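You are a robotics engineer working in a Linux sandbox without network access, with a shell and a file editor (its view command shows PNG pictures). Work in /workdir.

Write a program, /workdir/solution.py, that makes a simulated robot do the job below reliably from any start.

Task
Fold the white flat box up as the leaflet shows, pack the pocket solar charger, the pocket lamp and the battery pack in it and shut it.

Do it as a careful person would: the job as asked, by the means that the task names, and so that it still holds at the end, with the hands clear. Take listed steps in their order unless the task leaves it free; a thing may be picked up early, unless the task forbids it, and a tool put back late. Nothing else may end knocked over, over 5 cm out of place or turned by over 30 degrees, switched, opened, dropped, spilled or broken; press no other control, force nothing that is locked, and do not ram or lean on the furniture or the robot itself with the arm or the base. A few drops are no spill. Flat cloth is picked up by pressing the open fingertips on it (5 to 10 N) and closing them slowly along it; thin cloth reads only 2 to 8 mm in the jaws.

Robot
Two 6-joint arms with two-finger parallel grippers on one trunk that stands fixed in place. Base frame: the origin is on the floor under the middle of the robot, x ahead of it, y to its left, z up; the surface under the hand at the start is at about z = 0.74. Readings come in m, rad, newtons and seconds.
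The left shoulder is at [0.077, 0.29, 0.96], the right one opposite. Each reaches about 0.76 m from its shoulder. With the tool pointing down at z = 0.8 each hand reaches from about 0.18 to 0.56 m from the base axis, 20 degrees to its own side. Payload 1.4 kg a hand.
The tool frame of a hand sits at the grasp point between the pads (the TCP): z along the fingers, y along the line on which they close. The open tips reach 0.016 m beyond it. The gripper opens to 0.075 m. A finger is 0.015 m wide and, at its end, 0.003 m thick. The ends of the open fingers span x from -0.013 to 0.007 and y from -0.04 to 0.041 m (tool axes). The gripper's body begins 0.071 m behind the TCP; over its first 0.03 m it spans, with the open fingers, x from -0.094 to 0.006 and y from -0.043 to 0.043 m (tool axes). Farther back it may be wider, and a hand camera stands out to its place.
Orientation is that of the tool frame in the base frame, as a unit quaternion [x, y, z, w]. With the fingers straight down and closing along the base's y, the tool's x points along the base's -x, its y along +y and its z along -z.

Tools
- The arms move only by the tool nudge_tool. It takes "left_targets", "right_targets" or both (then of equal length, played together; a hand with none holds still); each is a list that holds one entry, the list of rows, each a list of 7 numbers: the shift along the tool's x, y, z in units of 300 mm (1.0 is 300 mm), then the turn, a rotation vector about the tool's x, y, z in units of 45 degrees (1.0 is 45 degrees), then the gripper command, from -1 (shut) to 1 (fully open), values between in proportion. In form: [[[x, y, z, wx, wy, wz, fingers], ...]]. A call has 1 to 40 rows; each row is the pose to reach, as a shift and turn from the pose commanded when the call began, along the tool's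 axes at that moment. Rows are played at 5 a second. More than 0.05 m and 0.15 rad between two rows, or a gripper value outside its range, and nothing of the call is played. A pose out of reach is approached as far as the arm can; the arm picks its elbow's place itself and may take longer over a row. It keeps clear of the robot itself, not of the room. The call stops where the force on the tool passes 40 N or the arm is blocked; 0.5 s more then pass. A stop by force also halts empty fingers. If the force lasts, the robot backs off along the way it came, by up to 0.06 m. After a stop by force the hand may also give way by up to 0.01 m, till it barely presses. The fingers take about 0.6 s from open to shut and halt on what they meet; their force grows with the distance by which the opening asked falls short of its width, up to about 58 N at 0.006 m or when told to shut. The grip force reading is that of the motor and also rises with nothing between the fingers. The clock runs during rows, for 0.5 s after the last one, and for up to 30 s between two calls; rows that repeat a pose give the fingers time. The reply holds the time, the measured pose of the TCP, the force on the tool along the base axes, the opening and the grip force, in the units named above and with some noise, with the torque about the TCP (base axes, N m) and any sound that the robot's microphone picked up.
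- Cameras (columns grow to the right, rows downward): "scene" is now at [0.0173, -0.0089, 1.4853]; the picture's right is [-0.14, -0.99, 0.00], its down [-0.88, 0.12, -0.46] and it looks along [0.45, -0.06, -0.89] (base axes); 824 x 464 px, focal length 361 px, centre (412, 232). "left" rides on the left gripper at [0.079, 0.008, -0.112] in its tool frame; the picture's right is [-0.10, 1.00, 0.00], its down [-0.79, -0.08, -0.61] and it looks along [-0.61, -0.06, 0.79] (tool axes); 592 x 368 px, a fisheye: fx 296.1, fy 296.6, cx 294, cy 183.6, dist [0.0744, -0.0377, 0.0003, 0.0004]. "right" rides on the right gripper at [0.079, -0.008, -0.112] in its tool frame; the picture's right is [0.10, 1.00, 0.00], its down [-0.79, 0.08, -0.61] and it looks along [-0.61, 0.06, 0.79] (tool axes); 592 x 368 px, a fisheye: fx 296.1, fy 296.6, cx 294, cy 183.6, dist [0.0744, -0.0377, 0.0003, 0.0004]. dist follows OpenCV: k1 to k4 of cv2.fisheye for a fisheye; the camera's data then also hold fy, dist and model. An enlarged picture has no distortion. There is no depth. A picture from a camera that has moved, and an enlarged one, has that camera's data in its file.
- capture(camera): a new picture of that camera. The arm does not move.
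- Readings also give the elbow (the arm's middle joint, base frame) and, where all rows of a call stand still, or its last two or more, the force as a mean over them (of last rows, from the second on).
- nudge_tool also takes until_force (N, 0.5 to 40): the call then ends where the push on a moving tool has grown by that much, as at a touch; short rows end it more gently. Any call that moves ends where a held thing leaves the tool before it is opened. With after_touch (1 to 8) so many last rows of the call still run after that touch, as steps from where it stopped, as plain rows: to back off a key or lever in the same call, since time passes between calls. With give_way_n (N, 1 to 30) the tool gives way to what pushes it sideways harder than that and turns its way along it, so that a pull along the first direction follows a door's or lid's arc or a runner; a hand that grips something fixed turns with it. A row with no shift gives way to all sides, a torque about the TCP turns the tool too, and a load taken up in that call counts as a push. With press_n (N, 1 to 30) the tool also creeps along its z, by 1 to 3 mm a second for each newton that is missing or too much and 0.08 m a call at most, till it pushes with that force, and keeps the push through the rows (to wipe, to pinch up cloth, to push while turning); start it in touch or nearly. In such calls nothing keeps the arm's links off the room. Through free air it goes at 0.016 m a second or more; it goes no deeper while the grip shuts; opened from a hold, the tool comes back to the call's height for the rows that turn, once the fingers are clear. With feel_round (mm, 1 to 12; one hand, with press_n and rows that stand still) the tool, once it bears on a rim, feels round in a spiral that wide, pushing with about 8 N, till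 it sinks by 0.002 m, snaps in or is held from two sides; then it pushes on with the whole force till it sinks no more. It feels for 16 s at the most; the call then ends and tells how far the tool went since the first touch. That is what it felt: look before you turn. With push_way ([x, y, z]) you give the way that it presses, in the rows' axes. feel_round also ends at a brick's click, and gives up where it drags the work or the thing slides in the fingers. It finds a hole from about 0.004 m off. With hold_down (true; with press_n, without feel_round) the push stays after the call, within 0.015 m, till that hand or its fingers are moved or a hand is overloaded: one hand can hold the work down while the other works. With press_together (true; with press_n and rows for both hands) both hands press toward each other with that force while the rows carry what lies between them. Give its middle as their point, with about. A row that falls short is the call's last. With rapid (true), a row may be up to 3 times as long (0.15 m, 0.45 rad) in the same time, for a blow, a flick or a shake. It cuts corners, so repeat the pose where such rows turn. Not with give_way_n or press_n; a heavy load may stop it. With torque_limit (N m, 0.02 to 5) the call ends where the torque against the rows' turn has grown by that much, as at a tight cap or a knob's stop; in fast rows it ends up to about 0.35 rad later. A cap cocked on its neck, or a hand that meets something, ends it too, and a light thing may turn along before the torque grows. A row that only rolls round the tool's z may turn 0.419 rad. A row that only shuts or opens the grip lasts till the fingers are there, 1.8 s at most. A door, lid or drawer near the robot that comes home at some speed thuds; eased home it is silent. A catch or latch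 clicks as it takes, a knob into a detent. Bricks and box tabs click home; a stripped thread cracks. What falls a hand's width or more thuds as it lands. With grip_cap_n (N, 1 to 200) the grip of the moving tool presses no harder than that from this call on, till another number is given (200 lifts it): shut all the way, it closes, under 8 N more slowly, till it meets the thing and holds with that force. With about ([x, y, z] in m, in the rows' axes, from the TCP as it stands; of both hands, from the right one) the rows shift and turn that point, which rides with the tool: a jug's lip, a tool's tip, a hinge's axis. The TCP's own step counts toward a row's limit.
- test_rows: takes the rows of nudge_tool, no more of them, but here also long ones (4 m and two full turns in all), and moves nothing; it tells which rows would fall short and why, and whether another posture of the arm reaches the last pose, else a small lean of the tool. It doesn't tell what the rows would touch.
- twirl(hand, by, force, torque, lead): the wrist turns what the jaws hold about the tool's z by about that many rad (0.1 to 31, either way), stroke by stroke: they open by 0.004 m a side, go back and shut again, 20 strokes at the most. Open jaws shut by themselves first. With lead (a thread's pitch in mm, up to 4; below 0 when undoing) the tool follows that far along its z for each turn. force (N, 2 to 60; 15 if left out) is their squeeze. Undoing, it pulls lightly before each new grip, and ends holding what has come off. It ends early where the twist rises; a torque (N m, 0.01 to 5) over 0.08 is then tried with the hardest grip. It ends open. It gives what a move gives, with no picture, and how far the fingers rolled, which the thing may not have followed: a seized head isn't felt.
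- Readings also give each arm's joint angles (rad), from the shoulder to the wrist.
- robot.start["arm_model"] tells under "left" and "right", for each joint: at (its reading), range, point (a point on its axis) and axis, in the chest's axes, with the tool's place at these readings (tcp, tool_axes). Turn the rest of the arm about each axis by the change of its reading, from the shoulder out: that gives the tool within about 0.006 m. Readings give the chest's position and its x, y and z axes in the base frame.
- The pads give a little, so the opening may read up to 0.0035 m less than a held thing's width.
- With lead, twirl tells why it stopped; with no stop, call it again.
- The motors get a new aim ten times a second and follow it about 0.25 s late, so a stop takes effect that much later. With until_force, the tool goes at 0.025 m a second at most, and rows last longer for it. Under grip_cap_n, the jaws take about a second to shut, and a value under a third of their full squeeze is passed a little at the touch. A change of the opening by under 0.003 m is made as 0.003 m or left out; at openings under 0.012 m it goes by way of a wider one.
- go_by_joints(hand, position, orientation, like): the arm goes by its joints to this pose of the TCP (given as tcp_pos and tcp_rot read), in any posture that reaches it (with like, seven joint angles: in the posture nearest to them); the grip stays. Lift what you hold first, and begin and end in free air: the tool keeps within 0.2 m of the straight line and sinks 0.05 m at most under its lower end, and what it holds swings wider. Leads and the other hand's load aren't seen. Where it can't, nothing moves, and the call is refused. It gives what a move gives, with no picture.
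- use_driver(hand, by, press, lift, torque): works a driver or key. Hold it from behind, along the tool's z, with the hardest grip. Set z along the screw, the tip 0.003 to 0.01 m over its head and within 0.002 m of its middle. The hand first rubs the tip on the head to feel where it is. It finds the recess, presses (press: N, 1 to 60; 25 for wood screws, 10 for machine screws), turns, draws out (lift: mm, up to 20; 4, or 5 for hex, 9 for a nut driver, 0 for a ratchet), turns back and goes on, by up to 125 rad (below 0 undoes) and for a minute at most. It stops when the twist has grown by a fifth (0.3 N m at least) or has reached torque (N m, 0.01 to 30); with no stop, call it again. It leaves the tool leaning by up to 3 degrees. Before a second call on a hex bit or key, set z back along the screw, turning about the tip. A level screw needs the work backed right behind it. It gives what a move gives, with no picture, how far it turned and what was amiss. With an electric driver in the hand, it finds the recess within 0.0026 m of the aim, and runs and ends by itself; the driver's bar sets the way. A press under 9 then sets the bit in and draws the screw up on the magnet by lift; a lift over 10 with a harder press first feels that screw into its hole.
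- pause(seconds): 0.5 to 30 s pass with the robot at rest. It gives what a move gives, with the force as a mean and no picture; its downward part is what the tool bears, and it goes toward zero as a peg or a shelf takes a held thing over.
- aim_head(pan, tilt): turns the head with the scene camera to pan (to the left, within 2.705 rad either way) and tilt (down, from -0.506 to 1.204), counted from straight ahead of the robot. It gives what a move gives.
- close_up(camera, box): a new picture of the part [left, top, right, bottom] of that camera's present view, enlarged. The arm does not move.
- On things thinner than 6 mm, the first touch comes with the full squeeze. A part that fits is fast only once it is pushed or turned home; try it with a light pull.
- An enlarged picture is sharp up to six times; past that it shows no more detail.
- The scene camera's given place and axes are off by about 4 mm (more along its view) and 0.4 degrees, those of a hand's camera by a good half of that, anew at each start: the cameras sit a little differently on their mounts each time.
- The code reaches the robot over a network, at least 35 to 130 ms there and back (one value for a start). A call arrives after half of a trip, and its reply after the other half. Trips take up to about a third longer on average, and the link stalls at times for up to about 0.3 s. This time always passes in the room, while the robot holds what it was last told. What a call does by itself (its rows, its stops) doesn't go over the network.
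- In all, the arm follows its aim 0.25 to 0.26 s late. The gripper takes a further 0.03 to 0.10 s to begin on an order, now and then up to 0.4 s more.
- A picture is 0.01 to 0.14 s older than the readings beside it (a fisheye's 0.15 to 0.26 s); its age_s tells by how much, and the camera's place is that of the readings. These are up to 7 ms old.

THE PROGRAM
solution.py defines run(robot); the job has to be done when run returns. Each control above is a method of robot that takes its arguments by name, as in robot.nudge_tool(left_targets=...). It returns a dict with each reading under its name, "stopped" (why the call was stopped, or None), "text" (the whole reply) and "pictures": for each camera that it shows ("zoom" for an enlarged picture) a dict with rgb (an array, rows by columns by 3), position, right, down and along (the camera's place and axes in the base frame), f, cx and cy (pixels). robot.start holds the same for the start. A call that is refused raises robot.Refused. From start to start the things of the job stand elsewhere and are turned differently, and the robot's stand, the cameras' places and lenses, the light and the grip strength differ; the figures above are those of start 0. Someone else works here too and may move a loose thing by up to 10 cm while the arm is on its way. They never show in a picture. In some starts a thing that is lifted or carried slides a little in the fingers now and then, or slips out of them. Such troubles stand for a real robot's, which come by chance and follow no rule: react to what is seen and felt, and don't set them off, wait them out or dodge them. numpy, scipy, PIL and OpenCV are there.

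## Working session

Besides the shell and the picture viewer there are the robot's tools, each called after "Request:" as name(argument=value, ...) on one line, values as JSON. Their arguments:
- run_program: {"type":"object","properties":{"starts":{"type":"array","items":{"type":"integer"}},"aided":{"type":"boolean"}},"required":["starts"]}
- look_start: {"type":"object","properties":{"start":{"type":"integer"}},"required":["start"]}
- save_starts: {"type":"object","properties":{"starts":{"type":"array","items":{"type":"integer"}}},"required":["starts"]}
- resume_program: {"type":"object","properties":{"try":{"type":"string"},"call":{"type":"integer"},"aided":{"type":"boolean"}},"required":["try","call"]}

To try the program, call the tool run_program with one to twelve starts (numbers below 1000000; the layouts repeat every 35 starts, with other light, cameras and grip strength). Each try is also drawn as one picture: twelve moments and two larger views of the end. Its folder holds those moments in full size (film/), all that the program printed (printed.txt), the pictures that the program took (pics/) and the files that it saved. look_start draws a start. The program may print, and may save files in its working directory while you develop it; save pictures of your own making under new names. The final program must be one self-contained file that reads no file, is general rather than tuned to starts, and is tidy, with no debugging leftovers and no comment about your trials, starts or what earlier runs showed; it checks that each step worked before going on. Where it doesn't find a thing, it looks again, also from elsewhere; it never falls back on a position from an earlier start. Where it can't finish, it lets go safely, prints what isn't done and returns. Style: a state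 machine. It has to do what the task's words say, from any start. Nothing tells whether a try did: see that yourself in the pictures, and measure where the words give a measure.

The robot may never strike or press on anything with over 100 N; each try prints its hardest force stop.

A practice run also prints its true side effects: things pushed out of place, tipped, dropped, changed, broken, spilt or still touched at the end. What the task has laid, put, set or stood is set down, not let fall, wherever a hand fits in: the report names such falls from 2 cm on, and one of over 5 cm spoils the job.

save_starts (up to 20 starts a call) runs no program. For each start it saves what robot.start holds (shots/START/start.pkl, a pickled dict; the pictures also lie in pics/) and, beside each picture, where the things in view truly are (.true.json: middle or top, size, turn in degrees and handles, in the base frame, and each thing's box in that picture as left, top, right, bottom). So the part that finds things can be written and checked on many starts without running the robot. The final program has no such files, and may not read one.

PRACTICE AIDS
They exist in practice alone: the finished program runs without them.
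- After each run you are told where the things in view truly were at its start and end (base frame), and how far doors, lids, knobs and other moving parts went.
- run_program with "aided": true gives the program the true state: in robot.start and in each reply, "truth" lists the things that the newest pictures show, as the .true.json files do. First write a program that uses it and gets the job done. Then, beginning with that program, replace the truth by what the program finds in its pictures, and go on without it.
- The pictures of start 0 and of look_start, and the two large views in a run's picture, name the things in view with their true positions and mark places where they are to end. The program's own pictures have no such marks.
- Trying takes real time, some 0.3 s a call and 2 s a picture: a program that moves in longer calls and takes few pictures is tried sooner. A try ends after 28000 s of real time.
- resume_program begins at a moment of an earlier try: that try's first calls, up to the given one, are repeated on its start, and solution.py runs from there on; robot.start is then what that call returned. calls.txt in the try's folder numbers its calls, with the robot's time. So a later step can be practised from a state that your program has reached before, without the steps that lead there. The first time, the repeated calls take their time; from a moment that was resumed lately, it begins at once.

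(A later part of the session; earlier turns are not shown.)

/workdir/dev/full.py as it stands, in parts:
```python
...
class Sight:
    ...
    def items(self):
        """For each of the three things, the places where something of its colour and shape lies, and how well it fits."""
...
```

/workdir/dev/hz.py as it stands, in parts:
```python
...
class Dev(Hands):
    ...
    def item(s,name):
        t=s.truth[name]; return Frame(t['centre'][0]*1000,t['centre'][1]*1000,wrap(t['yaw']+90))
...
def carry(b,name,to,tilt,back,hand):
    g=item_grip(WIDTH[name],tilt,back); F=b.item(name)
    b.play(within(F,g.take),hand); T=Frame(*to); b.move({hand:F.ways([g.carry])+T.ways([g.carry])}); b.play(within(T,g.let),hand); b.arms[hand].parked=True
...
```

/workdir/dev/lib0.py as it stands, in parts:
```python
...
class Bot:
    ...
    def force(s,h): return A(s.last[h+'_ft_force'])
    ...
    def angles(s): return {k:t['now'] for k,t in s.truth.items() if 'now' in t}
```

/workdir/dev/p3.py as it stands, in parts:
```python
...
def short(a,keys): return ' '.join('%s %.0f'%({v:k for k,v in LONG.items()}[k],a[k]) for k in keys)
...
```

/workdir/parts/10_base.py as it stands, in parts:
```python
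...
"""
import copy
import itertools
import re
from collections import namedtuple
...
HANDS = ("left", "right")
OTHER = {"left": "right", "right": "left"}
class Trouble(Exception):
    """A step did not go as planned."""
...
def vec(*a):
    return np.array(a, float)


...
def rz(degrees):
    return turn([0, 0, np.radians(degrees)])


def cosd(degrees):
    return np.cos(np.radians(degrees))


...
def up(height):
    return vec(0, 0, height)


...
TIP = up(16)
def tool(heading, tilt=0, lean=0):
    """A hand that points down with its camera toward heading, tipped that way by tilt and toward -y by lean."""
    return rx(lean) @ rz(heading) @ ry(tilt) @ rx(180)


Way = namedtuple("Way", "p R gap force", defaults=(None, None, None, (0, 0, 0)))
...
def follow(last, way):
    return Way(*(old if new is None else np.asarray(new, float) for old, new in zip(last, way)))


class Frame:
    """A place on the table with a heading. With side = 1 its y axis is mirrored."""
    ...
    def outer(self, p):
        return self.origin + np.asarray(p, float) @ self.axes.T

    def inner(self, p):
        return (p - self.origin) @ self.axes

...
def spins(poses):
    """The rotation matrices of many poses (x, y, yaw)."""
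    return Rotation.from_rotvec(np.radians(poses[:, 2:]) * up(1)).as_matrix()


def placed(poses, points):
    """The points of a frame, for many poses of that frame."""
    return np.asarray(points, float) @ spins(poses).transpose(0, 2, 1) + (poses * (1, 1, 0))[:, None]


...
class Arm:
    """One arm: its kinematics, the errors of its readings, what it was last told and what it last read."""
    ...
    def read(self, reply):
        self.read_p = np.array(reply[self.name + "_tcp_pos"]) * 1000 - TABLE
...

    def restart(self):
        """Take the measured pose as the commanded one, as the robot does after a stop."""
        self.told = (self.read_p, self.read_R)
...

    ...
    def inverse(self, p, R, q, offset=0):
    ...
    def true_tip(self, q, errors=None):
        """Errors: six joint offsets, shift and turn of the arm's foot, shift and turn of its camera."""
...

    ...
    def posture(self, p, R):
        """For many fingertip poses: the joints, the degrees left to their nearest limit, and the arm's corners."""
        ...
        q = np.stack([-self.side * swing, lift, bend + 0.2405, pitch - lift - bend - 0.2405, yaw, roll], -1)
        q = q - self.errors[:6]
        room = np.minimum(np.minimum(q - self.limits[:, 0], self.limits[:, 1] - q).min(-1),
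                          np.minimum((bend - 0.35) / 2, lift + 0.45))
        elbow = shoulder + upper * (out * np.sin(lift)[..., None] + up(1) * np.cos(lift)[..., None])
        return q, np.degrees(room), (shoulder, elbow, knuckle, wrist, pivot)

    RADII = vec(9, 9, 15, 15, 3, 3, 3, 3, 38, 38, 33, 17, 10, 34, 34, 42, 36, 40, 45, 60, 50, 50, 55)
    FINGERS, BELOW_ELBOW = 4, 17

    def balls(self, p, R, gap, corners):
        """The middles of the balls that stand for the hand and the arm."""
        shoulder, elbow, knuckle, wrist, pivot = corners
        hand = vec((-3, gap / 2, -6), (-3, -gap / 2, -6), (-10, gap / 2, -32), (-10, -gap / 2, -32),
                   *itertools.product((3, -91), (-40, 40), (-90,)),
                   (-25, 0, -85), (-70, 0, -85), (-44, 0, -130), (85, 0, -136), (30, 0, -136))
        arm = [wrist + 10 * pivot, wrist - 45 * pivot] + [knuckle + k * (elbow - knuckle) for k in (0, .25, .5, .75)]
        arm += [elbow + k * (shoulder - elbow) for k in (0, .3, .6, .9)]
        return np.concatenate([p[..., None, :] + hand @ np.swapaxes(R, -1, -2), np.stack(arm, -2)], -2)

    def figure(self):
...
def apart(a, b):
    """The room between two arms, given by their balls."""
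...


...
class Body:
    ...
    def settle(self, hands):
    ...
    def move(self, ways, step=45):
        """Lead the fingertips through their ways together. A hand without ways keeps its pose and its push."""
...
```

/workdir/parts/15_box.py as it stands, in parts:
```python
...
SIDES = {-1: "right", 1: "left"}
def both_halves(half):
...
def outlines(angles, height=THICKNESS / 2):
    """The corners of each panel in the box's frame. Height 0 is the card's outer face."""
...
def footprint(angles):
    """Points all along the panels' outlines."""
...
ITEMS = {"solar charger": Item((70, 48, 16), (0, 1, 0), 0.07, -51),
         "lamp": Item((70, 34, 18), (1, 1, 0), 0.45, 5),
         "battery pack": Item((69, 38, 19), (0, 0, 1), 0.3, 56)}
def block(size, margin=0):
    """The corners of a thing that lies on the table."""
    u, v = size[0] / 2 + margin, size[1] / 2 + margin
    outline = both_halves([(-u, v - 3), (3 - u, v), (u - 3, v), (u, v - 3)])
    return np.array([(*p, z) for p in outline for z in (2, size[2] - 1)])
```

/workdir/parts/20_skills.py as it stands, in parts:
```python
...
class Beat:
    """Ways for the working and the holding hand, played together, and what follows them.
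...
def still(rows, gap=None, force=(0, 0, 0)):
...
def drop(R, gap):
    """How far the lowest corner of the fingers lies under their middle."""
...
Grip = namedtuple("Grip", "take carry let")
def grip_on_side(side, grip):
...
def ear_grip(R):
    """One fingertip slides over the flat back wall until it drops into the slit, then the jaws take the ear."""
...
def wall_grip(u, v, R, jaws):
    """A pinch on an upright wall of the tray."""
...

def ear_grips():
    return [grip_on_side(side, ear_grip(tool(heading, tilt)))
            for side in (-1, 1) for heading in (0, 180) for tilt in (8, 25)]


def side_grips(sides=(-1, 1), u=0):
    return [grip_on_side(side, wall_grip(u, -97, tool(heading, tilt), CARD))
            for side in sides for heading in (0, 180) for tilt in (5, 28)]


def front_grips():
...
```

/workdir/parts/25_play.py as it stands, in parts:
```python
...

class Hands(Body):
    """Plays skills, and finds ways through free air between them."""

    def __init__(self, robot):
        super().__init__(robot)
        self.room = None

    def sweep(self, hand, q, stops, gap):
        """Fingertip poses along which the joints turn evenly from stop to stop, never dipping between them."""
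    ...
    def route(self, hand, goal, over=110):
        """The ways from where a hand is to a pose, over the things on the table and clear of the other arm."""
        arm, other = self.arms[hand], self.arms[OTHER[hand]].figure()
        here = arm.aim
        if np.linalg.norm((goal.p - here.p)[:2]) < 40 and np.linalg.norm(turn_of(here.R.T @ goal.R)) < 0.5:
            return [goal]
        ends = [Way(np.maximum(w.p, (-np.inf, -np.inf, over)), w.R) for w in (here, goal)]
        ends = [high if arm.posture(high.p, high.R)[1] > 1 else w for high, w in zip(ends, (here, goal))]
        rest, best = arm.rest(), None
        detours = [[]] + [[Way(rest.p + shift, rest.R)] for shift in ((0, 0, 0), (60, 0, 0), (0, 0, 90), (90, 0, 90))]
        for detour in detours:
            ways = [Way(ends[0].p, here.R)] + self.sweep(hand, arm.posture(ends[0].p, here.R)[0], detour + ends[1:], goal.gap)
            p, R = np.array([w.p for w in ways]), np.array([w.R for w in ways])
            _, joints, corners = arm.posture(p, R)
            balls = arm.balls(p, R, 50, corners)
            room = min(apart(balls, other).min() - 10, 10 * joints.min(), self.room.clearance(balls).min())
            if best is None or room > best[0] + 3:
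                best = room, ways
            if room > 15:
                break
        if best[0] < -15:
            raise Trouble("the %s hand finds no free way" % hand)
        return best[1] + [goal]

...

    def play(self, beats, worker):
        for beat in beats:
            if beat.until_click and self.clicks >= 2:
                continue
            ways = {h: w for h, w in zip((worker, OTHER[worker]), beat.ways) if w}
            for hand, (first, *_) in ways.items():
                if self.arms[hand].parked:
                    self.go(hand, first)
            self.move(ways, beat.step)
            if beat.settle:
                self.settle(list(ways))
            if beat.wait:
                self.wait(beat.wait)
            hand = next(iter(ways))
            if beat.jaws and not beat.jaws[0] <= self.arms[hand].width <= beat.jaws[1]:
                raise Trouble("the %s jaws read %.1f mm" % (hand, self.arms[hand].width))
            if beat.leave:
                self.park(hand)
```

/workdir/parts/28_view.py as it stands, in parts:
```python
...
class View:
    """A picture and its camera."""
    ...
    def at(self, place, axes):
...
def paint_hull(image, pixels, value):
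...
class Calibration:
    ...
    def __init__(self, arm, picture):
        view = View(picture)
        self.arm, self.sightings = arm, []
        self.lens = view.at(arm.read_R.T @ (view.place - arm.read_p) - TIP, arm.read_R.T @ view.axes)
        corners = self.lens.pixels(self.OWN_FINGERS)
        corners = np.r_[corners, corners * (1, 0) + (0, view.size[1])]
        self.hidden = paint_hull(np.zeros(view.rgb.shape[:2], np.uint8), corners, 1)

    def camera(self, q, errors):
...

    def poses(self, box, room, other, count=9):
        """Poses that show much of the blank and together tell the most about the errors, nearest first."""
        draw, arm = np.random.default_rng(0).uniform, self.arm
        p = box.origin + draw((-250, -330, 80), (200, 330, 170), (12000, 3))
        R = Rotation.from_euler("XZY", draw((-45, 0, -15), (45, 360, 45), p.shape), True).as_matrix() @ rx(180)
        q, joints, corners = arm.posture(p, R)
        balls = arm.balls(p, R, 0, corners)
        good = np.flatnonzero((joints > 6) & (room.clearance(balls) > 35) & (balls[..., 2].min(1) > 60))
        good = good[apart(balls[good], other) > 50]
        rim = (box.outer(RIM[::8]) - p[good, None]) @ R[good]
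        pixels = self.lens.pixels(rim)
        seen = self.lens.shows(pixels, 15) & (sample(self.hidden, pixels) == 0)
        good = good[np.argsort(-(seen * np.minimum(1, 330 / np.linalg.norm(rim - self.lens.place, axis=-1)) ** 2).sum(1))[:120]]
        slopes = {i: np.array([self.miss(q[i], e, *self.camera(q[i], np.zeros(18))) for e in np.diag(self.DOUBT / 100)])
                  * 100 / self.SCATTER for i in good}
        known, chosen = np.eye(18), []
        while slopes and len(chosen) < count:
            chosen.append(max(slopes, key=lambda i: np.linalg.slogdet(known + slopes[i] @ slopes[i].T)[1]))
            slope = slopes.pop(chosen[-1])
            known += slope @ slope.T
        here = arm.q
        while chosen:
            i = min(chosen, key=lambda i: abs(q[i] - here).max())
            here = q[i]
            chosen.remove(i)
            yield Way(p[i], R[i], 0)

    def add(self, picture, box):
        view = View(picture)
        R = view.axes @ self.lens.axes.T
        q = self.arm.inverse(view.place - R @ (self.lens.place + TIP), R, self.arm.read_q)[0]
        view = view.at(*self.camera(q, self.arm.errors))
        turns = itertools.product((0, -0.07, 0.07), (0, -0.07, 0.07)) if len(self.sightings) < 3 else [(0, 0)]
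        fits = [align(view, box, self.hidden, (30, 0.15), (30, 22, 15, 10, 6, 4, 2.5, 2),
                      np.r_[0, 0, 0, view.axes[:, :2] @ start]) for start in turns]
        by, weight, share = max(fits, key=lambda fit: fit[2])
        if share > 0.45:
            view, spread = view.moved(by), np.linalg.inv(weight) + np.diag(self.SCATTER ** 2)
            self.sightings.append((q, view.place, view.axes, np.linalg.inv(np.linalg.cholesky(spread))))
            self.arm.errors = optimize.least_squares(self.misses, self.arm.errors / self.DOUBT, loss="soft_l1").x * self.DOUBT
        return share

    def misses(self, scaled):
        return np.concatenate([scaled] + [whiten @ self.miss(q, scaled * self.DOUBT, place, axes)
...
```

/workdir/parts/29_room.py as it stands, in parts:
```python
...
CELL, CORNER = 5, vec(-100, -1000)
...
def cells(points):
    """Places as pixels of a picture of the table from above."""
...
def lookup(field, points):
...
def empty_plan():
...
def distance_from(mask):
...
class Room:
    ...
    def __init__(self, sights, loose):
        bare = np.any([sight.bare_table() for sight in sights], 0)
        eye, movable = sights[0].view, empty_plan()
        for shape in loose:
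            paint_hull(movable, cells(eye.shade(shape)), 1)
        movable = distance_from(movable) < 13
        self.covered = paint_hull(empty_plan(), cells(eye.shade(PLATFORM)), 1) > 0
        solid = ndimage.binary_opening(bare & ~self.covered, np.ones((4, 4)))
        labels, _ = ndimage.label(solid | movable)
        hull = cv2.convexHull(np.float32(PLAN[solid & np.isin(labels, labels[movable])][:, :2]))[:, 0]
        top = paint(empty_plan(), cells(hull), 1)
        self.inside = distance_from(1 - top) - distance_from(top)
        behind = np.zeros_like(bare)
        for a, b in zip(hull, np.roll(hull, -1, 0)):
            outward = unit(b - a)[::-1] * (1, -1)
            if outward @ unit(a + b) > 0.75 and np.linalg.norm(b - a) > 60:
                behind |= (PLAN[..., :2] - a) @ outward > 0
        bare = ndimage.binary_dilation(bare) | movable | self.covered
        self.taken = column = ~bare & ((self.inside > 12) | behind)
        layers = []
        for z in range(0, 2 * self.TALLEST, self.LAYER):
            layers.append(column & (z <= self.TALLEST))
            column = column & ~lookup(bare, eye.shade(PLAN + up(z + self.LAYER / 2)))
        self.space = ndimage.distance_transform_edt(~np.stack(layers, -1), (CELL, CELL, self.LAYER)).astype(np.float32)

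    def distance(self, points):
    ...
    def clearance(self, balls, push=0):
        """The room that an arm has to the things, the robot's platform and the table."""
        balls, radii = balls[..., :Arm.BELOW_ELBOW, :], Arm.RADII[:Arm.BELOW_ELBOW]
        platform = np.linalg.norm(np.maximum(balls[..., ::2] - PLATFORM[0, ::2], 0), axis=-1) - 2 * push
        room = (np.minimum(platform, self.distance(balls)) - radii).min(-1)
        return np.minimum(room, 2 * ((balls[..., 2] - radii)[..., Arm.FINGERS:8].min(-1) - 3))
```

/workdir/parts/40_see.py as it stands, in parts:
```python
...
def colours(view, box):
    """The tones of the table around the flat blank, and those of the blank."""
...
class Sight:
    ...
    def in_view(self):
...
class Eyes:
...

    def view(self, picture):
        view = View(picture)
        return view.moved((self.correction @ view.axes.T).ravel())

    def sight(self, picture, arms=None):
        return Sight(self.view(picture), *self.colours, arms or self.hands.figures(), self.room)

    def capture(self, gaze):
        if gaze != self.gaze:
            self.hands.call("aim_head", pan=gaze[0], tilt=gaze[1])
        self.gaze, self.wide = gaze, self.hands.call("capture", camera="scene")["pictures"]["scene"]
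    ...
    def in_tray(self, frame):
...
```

```bash
cd /workdir; python3 - <<'E'
s=open('parts/10_base.py').read()
s=s.replace('''    def balls(self, p, R, gap, corners):
        """The middles of the balls that stand for the hand and the arm."""
        shoulder, elbow, knuckle, wrist, pivot = corners
        hand = vec((-3, gap / 2, -6), (-3, -gap / 2, -6), (-10, gap / 2, -32), (-10, -gap / 2, -32),
                   *itertools.product((3, -91), (-40, 40), (-90,)),
                   (-25, 0, -85), (-70, 0, -85), (-44, 0, -130), (85, 0, -136), (30, 0, -136))
        arm = [wrist + 10 * pivot, wrist - 45 * pivot] + [knuckle + k * (elbow - knuckle) for k in (0, .25, .5, .75)]
        arm += [elbow + k * (shoulder - elbow) for k in (0, .3, .6, .9)]
        return np.concatenate([p[..., None, :] + hand @ np.swapaxes(R, -1, -2), np.stack(arm, -2)], -2)
''','''    @staticmethod
    def hand(p, R, gap):
        """The middles of the balls that stand for the hand."""
        balls = vec((-3, gap / 2, -6), (-3, -gap / 2, -6), (-10, gap / 2, -32), (-10, -gap / 2, -32),
                    *itertools.product((3, -91), (-40, 40), (-90,)),
                    (-25, 0, -85), (-70, 0, -85), (-44, 0, -130), (85, 0, -136), (30, 0, -136))
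        return p[..., None, :] + balls @ np.swapaxes(R, -1, -2)

    def balls(self, p, R, gap, corners):
        """The middles of the balls that stand for the hand and the arm."""
        shoulder, elbow, knuckle, wrist, pivot = corners
        arm = [wrist + 10 * pivot, wrist - 45 * pivot] + [knuckle + k * (elbow - knuckle) for k in (0, .25, .5, .75)]
        arm += [elbow + k * (shoulder - elbow) for k in (0, .3, .6, .9)]
        return np.concatenate([self.hand(p, R, gap), np.stack(arm, -2)], -2)
''').replace("FINGERS, BELOW_ELBOW = 4, 17","FINGERS, HAND, BELOW_ELBOW = 4, 13, 17").replace("import copy\nimport itertools","import copy\nimport functools\nimport itertools")
open('parts/10_base.py','w').write(s)

s=open('parts/15_box.py').read()
s=s.replace('''    outline = both_halves([(-u, v - 3), (3 - u, v), (u - 3, v), (u, v - 3)])''','''    outline = both_halves([(-u, 1), (-u, v - 3), (3 - u, v), (-u / 3, v), (u / 3, v), (u - 3, v), (u, v - 3), (u, 1)])''').replace('"""The corners of a thing that lies on the table."""','"""Points around the foot and the top of a thing that lies on the table."""')
open('parts/15_box.py','w').write(s)

s=open('parts/29_room.py').read()
s=s.replace('''        eye, movable = sights[0].view, empty_plan()
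''','''        eye, movable = sights[0].view, empty_plan()
        self.in_view = distance_from(~sights[0].in_view())
''').replace('''        self.covered = paint_hull''','''        covered = paint_hull''').replace("bare & ~self.covered","bare").replace("| movable | self.covered","| movable | covered")
s=s.replace("return np.minimum(room, 2 * ((balls[..., 2] - radii)[..., Arm.FINGERS:8].min(-1) - 3))","return np.minimum(room, 2 * ((balls[..., 2] - radii)[..., Arm.FINGERS:Arm.HAND].min(-1) - 3))")
open('parts/29_room.py','w').write(s)

s=open('parts/28_view.py').read()
s=s.replace('''    def add(self, picture, box):
        view = View(picture)
        R = view.axes @ self.lens.axes.T
        q = self.arm.inverse(view.place - R @ (self.lens.place + TIP), R, self.arm.read_q)[0]
        view = view.at(*self.camera(q, self.arm.errors))
''','''    def view(self, picture):
        """The picture from where the camera truly was, and the joints' readings at that time."""
        view = View(picture)
        R = view.axes @ self.lens.axes.T
        q = self.arm.inverse(view.place - R @ (self.lens.place + TIP), R, self.arm.read_q)[0]
        return view.at(*self.camera(q, self.arm.errors)), q

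    def add(self, picture, box):
        view, q = self.view(picture)
''').replace('''        return share

    def misses''','''            self.arm.aim = Way(*self.arm.true_tip(self.arm.q), *self.arm.aim[2:])
            self.tables.append(colours(view, box)[0])

    def misses''').replace('''        self.arm, self.sightings = arm, []
''','''        self.arm, self.sightings, self.tables = arm, [], []
''').replace('''    def poses(self, box, room''','''    def forget(self):
        self.sightings, self.tables = [], []

    def poses(self, box, room''')
open('parts/28_view.py','w').write(s)

s=open('parts/25_play.py').read()
a=s.index('class Hands(Body)')
s='''

def item_grip(size, tilt, back):
    """A grip across a thing that lies along its frame's x axis."""
    R, width = tool(180 * back, tilt), size[1]
    p = rz(180 * back) @ vec(9 - tilt / 4, 0, 4 + max(drop(R, 0) - 2, 0))
    take = [Beat([(p + up(75), R, width + 22), (p + up(40),)], settle=True),
            Beat([(p,)] + still(4, width - 5), step=12, jaws=(width - 4.5, width + 2.5))]
    return Grip(take, Way(p + up(28), R, width - 5),
                [Beat([(p + up(12),), (p + up(2),), ()], step=8), Beat(still(3, width + 7) + [(p + up(75),)], step=25)])


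def drag_grip(size, heading, tilt):
    """Both fingertips pressed on top of a thing, to draw it over the table."""
    R = tool(heading, tilt)
    p = up(size[2] + drop(R, 10)) - 3 * R[:, 0] * (1, 1, 0)
    take = [Beat([(p + up(60), R, 10), (p + up(25),)], settle=True), Beat([(p + up(4),), (p, None, None, up(-6)), ], step=6)]
    return Grip(take, Way(p, R, 10, up(-6)), [Beat([(p,), (p + up(60),)], step=20)])


# ---------------------------------------------------------------------------------------------------- the hands

'''+s[a:]
s=s.replace("room = min(apart(balls, other).min() - 10, 10 * joints.min(), self.room.clearance(balls).min())",
 "room = min(apart(balls, other).min() - 10, 10 * joints.min(),\n                       self.room.clearance(balls).min() if self.room else np.inf)")
s=s.replace('''    def play(self, beats, worker):
        for beat in beats:''','''    def let_go(self):
        """Wherever the hands are: stop pushing, open what they hold and draw them back."""
        busy = {h: arm for h, arm in self.arms.items() if not arm.parked}
        for arm in busy.values():
            arm.restart()
        if busy:
            self.move({h: [Way(gap=max(arm.gap, arm.width + 24 * (arm.width > 0.8)))] * 4 for h, arm in busy.items()})
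        for hand, arm in sorted(busy.items(), key=lambda item: -item[1].aim.p[2]):
            p, R = arm.aim[:2]
            if p[2] < 100:
                self.move({hand: [Way(p - 35 * R[:, 2]), Way((p - 35 * R[:, 2]) * (1, 1, 0) + up(max(p[2] + 35, 100)))]}, 20)

    def play(self, beats, worker, check=None):
        """Play a skill. The check is made as soon as a hand has settled over its work."""
        for beat in beats:''').replace('''                self.settle(list(ways))
''','''                self.settle(list(ways))
                if check:
                    check = check()
''')
open('parts/25_play.py','w').write(s)
E
cat > parts/30_plan.py <<'E'


# ---------------------------------------------------------------------------------------------------- the planning

def solid(points, radii=0):
    """Balls as rows of x, y, z and radius."""
    return np.c_[points, np.broadcast_to(radii, len(points))]


class Task:
    """A skill given to one hand, with the poses that stand for it when places are compared."""

    def __init__(self, beats, worker, grip=None):
        self.beats, self.worker, self.grip, self.failures = beats, worker, grip, 0
        self.hands = (worker, OTHER[worker])
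        self.poses, self.pairs = ([], []), set()
        last, index = [Way(), Way()], [None, None]
        for beat in beats:
            for i in range(max(map(len, beat.ways))):
                for role, ways in enumerate(beat.ways):
                    if i < len(ways):
                        last[role] = follow(last[role], ways[i])
                        index[role] = self.keep(role, last[role])
                if None not in index:
                    self.pairs.add(tuple(index))
            if beat.leave:
                index[0 if beat.ways[0] else 1] = None
        self.balls = np.concatenate([solid(Arm.hand(*way[:3]), Arm.RADII[:Arm.HAND]) for way in sum(self.poses, [])])

    def keep(self, role, way):
        for i, known in enumerate(self.poses[role]):
            if np.linalg.norm(known.p - way.p) < 14 and np.trace(known.R.T @ way.R) > 1 + 2 * cosd(7):
                if np.linalg.norm(way.force) > np.linalg.norm(known.force):
                    self.poses[role][i] = known._replace(force=way.force)
                return i
        self.poses[role].append(way)
        return len(self.poses[role]) - 1

    def gap_to(self, frame, points):
        """The least room between the hands and some points."""
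        return (np.linalg.norm(frame.inner(points)[:, None] - self.balls[:, :3], axis=-1) - self.balls[:, 3]).min()

    def low_balls(self, frame):
        low = self.balls[self.balls[:, 2] - self.balls[:, 3] < 26]
        return solid(frame.outer(low[:, :3]), low[:, 3])

    def ease(self, arms, room, places, least=0):
        """For many places: the degrees left to the joints' limits, or less where room is short. Rough under least."""
        ease, alive, spin = np.full(len(places), 20.0), np.arange(len(places)), spins(places)

        def tip(way):
            return spin[alive] @ way.p + places[alive] * (1, 1, 0), spin[alive] @ way.R

        def joints(role, way):
            return arms[self.hands[role]].posture(*tip(way))[1]

        def figure(role, way):
            arm, pose = arms[self.hands[role]], tip(way)
            return arm.balls(*pose, way.gap, arm.posture(*pose)[2])

        def elbow_room(role, way):
            space = room.clearance(figure(role, way), np.linalg.norm(way.force)) / 2
            return np.minimum(space, lookup(room.inside, tip(way)[0]) / 2 + 2) if way.force[2] < -2.5 else space

        def between_arms(a, b):
            return apart(figure(0, self.poses[0][a]), figure(1, self.poses[1][b])) / 2 - 3

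        everyone = [(role, way) for role in (0, 1) for way in self.poses[role]]
        for test, cases in ((joints, [case for k in range(4) for case in everyone[k::4]]), (elbow_room, everyone),
                            (between_arms, self.pairs)):
            for case in cases:
                if len(alive):
                    ease[alive] = np.minimum(ease[alive], test(*case))
                    alive = alive[ease[alive] > least]
        return ease - 3 * self.failures


def tasks_of(skills):
    return [Task(beats, hand) for beats in skills for hand in HANDS]


def grip_tasks(grips):
    return [Task(grip.take + grip.let, hand, grip) for grip in grips for hand in HANDS]


def box_grips(angles):
    """The ways to hold the box in its present shape."""
    standing = [side for side, name in SIDES.items() if angles[name + " side"] > 68]
    flat = [side for side, name in SIDES.items() if angles[name + " side"] < 14]
    return side_grips(standing) + ear_grips(flat) + front_grips() * (angles["front wall"] > 80)


def grid(*axes):
    return np.stack(np.meshgrid(*axes, indexing="ij"), -1).astype(float)


def swept(shapes=(), balls=()):
    """The distance of each cell of the plan from some outlines and balls."""
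    mask = empty_plan()
    for shape in shapes:
        paint_hull(mask, cells(shape), 1)
    for ball in balls:
        cv2.circle(mask, tuple(np.int32(cells(ball[:3]).round()).tolist()), int(round(ball[3] / CELL)), 1, -1)
    return distance_from(mask)


class Planner:
    """Chooses skills, places for the box with the hauls that lead there, and places for things in the way."""

    ENOUGH, GOOD = 1.5, 5
    TAKE, STEP_SERVED, THING_IN_THE_WAY = 9, 22, 25

    def __init__(self, arms, eyes):
        self.arms, self.eyes, self.room = arms, eyes, eyes.room

    def ease(self, task, places, least=0):
        return task.ease(self.arms, self.room, np.atleast_2d(places), least)

    def best_ease(self, tasks, places):
        ease = np.zeros(len(places))
        for task in tasks:
            poor = np.flatnonzero(ease < 2 * self.GOOD)
            if len(poor):
                ease[poor] = np.maximum(ease[poor], self.ease(task, places[poor], self.GOOD - 2))
        return ease

    def things(self):
        """The outlines of the things that still lie on the table."""
        return {name: frame.outer(block(ITEMS[name].size)) for name, frame in self.eyes.items.items()
                if not self.eyes.in_tray(frame)}

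    def touched(self, task, frame):
        return [name for name, points in self.things().items() if task.gap_to(frame, points) < 5]

    def pick(self, tasks, frame):
        """The best of some tasks at one place, or None."""
        rated = [(self.ease(task, frame.pose)[0], task) for task in tasks]
        rated = [(min(ease, 14) + ease / 10 - 7 * len(self.touched(task, frame)), task) for ease, task in rated
                 if ease >= self.ENOUGH]
        return max(rated, key=lambda r: r[0])[1] if rated else None

    def margins(self, places):
        """How far the box keeps from other things and from the platform, and its middle from the table's edge."""
        points = placed(places, footprint(self.eyes.angles))
        middle = placed(places, [(u, v, 0) for u in (-20, 95) for v in (-55, 55)])
        return np.stack([self.room.distance(points).min(1) - 16, points[..., 0].min(1) - 175,
                         lookup(self.room.inside, middle).min(1) - 15], -1)

    def crowding(self, places, margin):
        """How many things lie within a margin of the box."""
        middle = Frame(450, -200, 0)
        near = swept([middle.outer(outline) for outline in outlines(self.eyes.angles).values()]) < margin
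        count, spin = np.zeros(len(places)), spins(places)
        for points in self.things().values():
            count += lookup(near, middle.outer((points[::2] - (places * (1, 1, 0))[:, None]) @ spin)).any(1)
        return count

    def haul_costs(self, mesh, start, grips):
        """Seconds to each place of a mesh, and the way back from it. Layer 0 is the box let go, the others held."""
        places, size = mesh.reshape(-1, 3), mesh[..., 0].size
        margins = self.margins(places)
        allowed = np.flatnonzero((margins >= np.minimum(margins[start] - 3, 0)).all(1))
        toll, index = np.zeros(size), np.arange(size).reshape(mesh.shape[:3])
        toll[allowed] = 3 * self.crowding(places[allowed], 10) - np.minimum(margins[allowed], 0).sum(1) / 10
        edges = []
        for layer, task in enumerate(grips, 1):
            ease = np.zeros(size)
            ease[allowed] = self.ease(task, places[allowed])
            held = np.flatnonzero(ease > self.ENOUGH)
            strain = np.maximum(2 * self.GOOD - ease, 0)
            edges.append((held, held + layer * size, self.TAKE + strain[held] + 5 * self.touches(task, places[held])))
            for shift in list(itertools.product((-1, 0, 1), repeat=3))[:13]:
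                beside = np.roll(index, shift, (0, 1, 2)).ravel()[held]
                ok = (ease[beside] > self.ENOUGH) & (abs(places[beside] - places[held])[:, :2].max(1) < 21)
                a, b = held[ok], beside[ok]
                cost = np.linalg.norm(vec(0.2, 0.2, 0.35) * shift) + (toll + strain / 10)[[a, b]].mean(0)
                edges.append((a + layer * size, b + layer * size, cost))
        a, b, cost = map(np.concatenate, zip(*edges))
        graph = sparse.csr_matrix((cost, (a, b)), shape=[size * (len(grips) + 1)] * 2)
        cost, back = dijkstra(graph, directed=False, indices=start, return_predecessors=True)
        return cost[:size] - np.minimum(margins, 0).sum(1), back

    def touches(self, task, places):
        """How many things lie where the fingers of a task come down."""
        low = task.balls[task.balls[:, 2] - task.balls[:, 3] < 26]
        near = swept([points for points in self.things().values()])
        return (lookup(near, placed(places, low[:, :3])) < low[:, 3] + 3).any(1) if len(low) else 0

    def hauls(self, stages):
        """Hauls to a place that serves the first stage, and as many of the next as pays. Gives them and the tasks.

        A stage is a list of steps in free order, and a step a list of tasks to choose from.
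        """
        pose, grips = self.eyes.box.pose, grip_tasks(box_grips(self.eyes.angles))
        if not grips:
            raise Trouble("the box offers no grip")
        mesh = grid(np.arange(220, 640, 20) + (pose[0] + 10) % 20 - 10, np.arange(-460, 260, 20) + (pose[1] + 10) % 20 - 10,
                    np.arange(-180, 180, 10) + (pose[2] + 180) % 10)
        places = mesh.reshape(-1, 3)
        start = np.linalg.norm(places - pose, axis=1).argmin()
        cost, back = self.haul_costs(mesh, start, grips)
        cost[start] = np.inf
        alive = np.flatnonzero(np.isfinite(cost))
        cost[alive] += self.THING_IN_THE_WAY * self.crowding(places[alive], 30)
        worth = np.full(len(places), -np.inf)
        for k, stage in enumerate(stages):
            eases = np.array([self.best_ease(tasks, places[alive]) for tasks in stage])
            served = eases > self.GOOD - 2
            gain = (served * (self.STEP_SERVED / len(stage) ** 0.5 - 2.5 * np.maximum(2 * self.GOOD - eases, 0))).sum(0)
            worth[alive] = worth[alive] + gain if k else np.where(served.any(0), gain - cost[alive], -np.inf)
            alive = alive[served.all(0)]
            if not len(alive):
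                break
        if not np.isfinite(worth.max()):
            raise Trouble("no place for the box is within reach")
        nodes = [worth.argmax()]
        while nodes[0] != start:
            nodes.insert(0, back[nodes[0]])
        legs = [(grips[layer - 1], places[np.array(list(leg)) % len(places)])
                for layer, leg in itertools.groupby(nodes, lambda node: node // len(places)) if layer]
        end = Frame(*places[nodes[-1]])
        return legs, [task for stage in stages[:2] for tasks in stage for task in [self.pick(tasks, end)] if task]

    def sweep(self, legs, tasks, frame):
        """The distance of each cell from what some hauls, and then some tasks, pass over."""
        frames = [frame] + [Frame(*pose) for _, path in legs for pose in np.concatenate(fine_path(path))[None][0].reshape(-1, 3)]
        balls = [task.low_balls(Frame(*path[end])) for task, path in legs for end in (0, -1)]
        balls += [task.low_balls(frames[-1]) for task in tasks]
        shapes = [f.outer(outline) for f in frames for outline in outlines(self.eyes.angles).values()]
        return swept(shapes, np.concatenate(balls) if balls else ())

    def in_the_way(self, legs, tasks):
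        """The things that the first of some hauls, or else the first of some tasks, would touch."""
        if not legs:
            under = self.sweep([], [], self.eyes.box) == 0
            return self.touched(tasks[0], self.eyes.box) + [n for n, p in self.things().items() if lookup(under, p).any()]
        (task, path), there = legs[0], self.sweep([], [], self.eyes.box)
        passed, end = self.sweep(legs[:1], [], self.eyes.box), self.sweep([], [], Frame(*path[-1]))
        return [name for name, points in self.things().items()
                if lookup(passed, points).min() < min(9, lookup(there, points).min() - 2) or lookup(end, points).min() < 15
                or name in self.touched(task, self.eyes.box)]

    def clutter(self, name):
        """Points on the other things and on the box's raised panels."""
        card = self.eyes.box.outer(footprint(self.eyes.angles))
        return np.concatenate([card[card[:, 2] > 8], [up(-99)]] + [p for n, p in self.things().items() if n != name])

    def takes(self, name, tasks):
        """Those of some grips that can take a thing where it lies, each with its ease."""
        frame, clutter = self.eyes.items[name], self.clutter(name)
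        rated = [(min(self.ease(task, frame.pose)[0], 2 * task.gap_to(frame, clutter) + 8), task) for task in tasks]
        return [(ease, task) for ease, task in rated if ease >= self.ENOUGH]

    def shift(self, name, keep_clear):
        """A grip for a thing and a place for it, from which it is easily taken and which is out of the way."""
        size, frame = ITEMS[name].size, self.eyes.items[name]
        others = swept([self.eyes.box.outer(o) for o in outlines(self.eyes.angles).values()]
                       + [points for n, points in self.things().items() if n != name])
        lifts = grip_tasks([item_grip(size, tilt, back) for tilt in (0, 15, -15, 30) for back in (0, 1)])
        drags = grip_tasks([drag_grip(size, heading, tilt) for tilt in (25, 48) for heading in range(0, 360, 20)])
        best = -np.inf, None, None
        for tasks, yaws in ((lifts, np.arange(-180, 180, 30)), (drags, frame.pose[2:])):
            places = grid(np.arange(220, 700, 20), np.arange(-640, 340, 20), yaws).reshape(-1, 3)
            points = placed(places, block(size))
            fit = np.min([lookup(self.room.inside, points) - 12, lookup(self.room.in_view, points) - 12,
                          self.room.distance(points) - 25, lookup(others, points) - 24], 0).min(1) > 0
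            if tasks is drags:
                for share in np.linspace(0.2, 1, 9):
                    on_way = placed(frame.pose + share * (places - frame.pose), block(size))
                    fit &= np.minimum(lookup(others, on_way), self.room.distance(on_way)).min(1) > 8
            places, points = places[fit], points[fit]
            handy = self.best_ease(lifts[:8], places)
            worth = (np.minimum(lookup(keep_clear, points).min(1), 60) - 100 * (lookup(keep_clear, points).min(1) < 16)
                     + np.minimum(np.linalg.norm(places[:, :2] - (420, -40), axis=1), 400) / 6
                     - np.linalg.norm(places[:, :2] - frame.pose[:2], axis=1) / 50 + 5 * np.minimum(handy, 8) - 60 * (handy < 3))
            for ease, task in self.takes(name, tasks):
                ease = np.minimum(self.ease(task, places), ease)
                rating = np.where(ease > self.ENOUGH, worth + 3 * np.minimum(ease, 8), -np.inf)
                rating -= 30 * (tasks is drags) + 6 * (1 + task.grip.carry.R[2, 2]) / (1 - cosd(15))
                if len(places) and rating.max() > best[0]:
                    best = rating.max(), task, Frame(*places[rating.argmax()])
        if best[1] is None:
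            raise Trouble("the %s cannot be moved" % name)
        return best[1:]


def fine_path(path):
    """The poses of a haul, with its corners rounded and at most five degrees between them."""
    path = np.c_[path[:, :2], np.degrees(np.unwrap(np.radians(path[:, 2])))]
    middles = (path[:-1] + path[1:]) / 2
    corners = (middles[:-1] + 2 * path[1:-1] + middles[1:]) / 4
    return np.array([path[0], *(pose for pair in zip(middles, [*corners, path[-1]]) for pose in pair)])
E
sed -i 's/for pose in np.concatenate(fine_path(path))\[None\]\[0\].reshape(-1, 3)\]/for pose in fine_path(path)]/' parts/30_plan.py
python3 - <<'E'
s=open('/workdir/parts/20_skills.py').read()
s=s.replace('''def ear_grips():
    return [grip_on_side(side, ear_grip(tool(heading, tilt)))
            for side in (-1, 1) for heading''','''def ear_grips(sides):
    return [grip_on_side(side, ear_grip(tool(heading, tilt)))
            for side in sides for heading''').replace('''def side_grips(sides=(-1, 1), u=0):
    return [grip_on_side(side, wall_grip(u, -97''','''def side_grips(sides):
    return [grip_on_side(side, wall_grip(0, -97''')
open('/workdir/parts/20_skills.py','w').write(s)
E
sed -i 's/^def swept(shapes=(), balls=()):/def swept(shapes, balls=()):/' parts/30_plan.py; python3 dev/build.py; python3 -c "import sys; sys.path.insert(0,'dev'); import full"
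```

```text
(no output)
```

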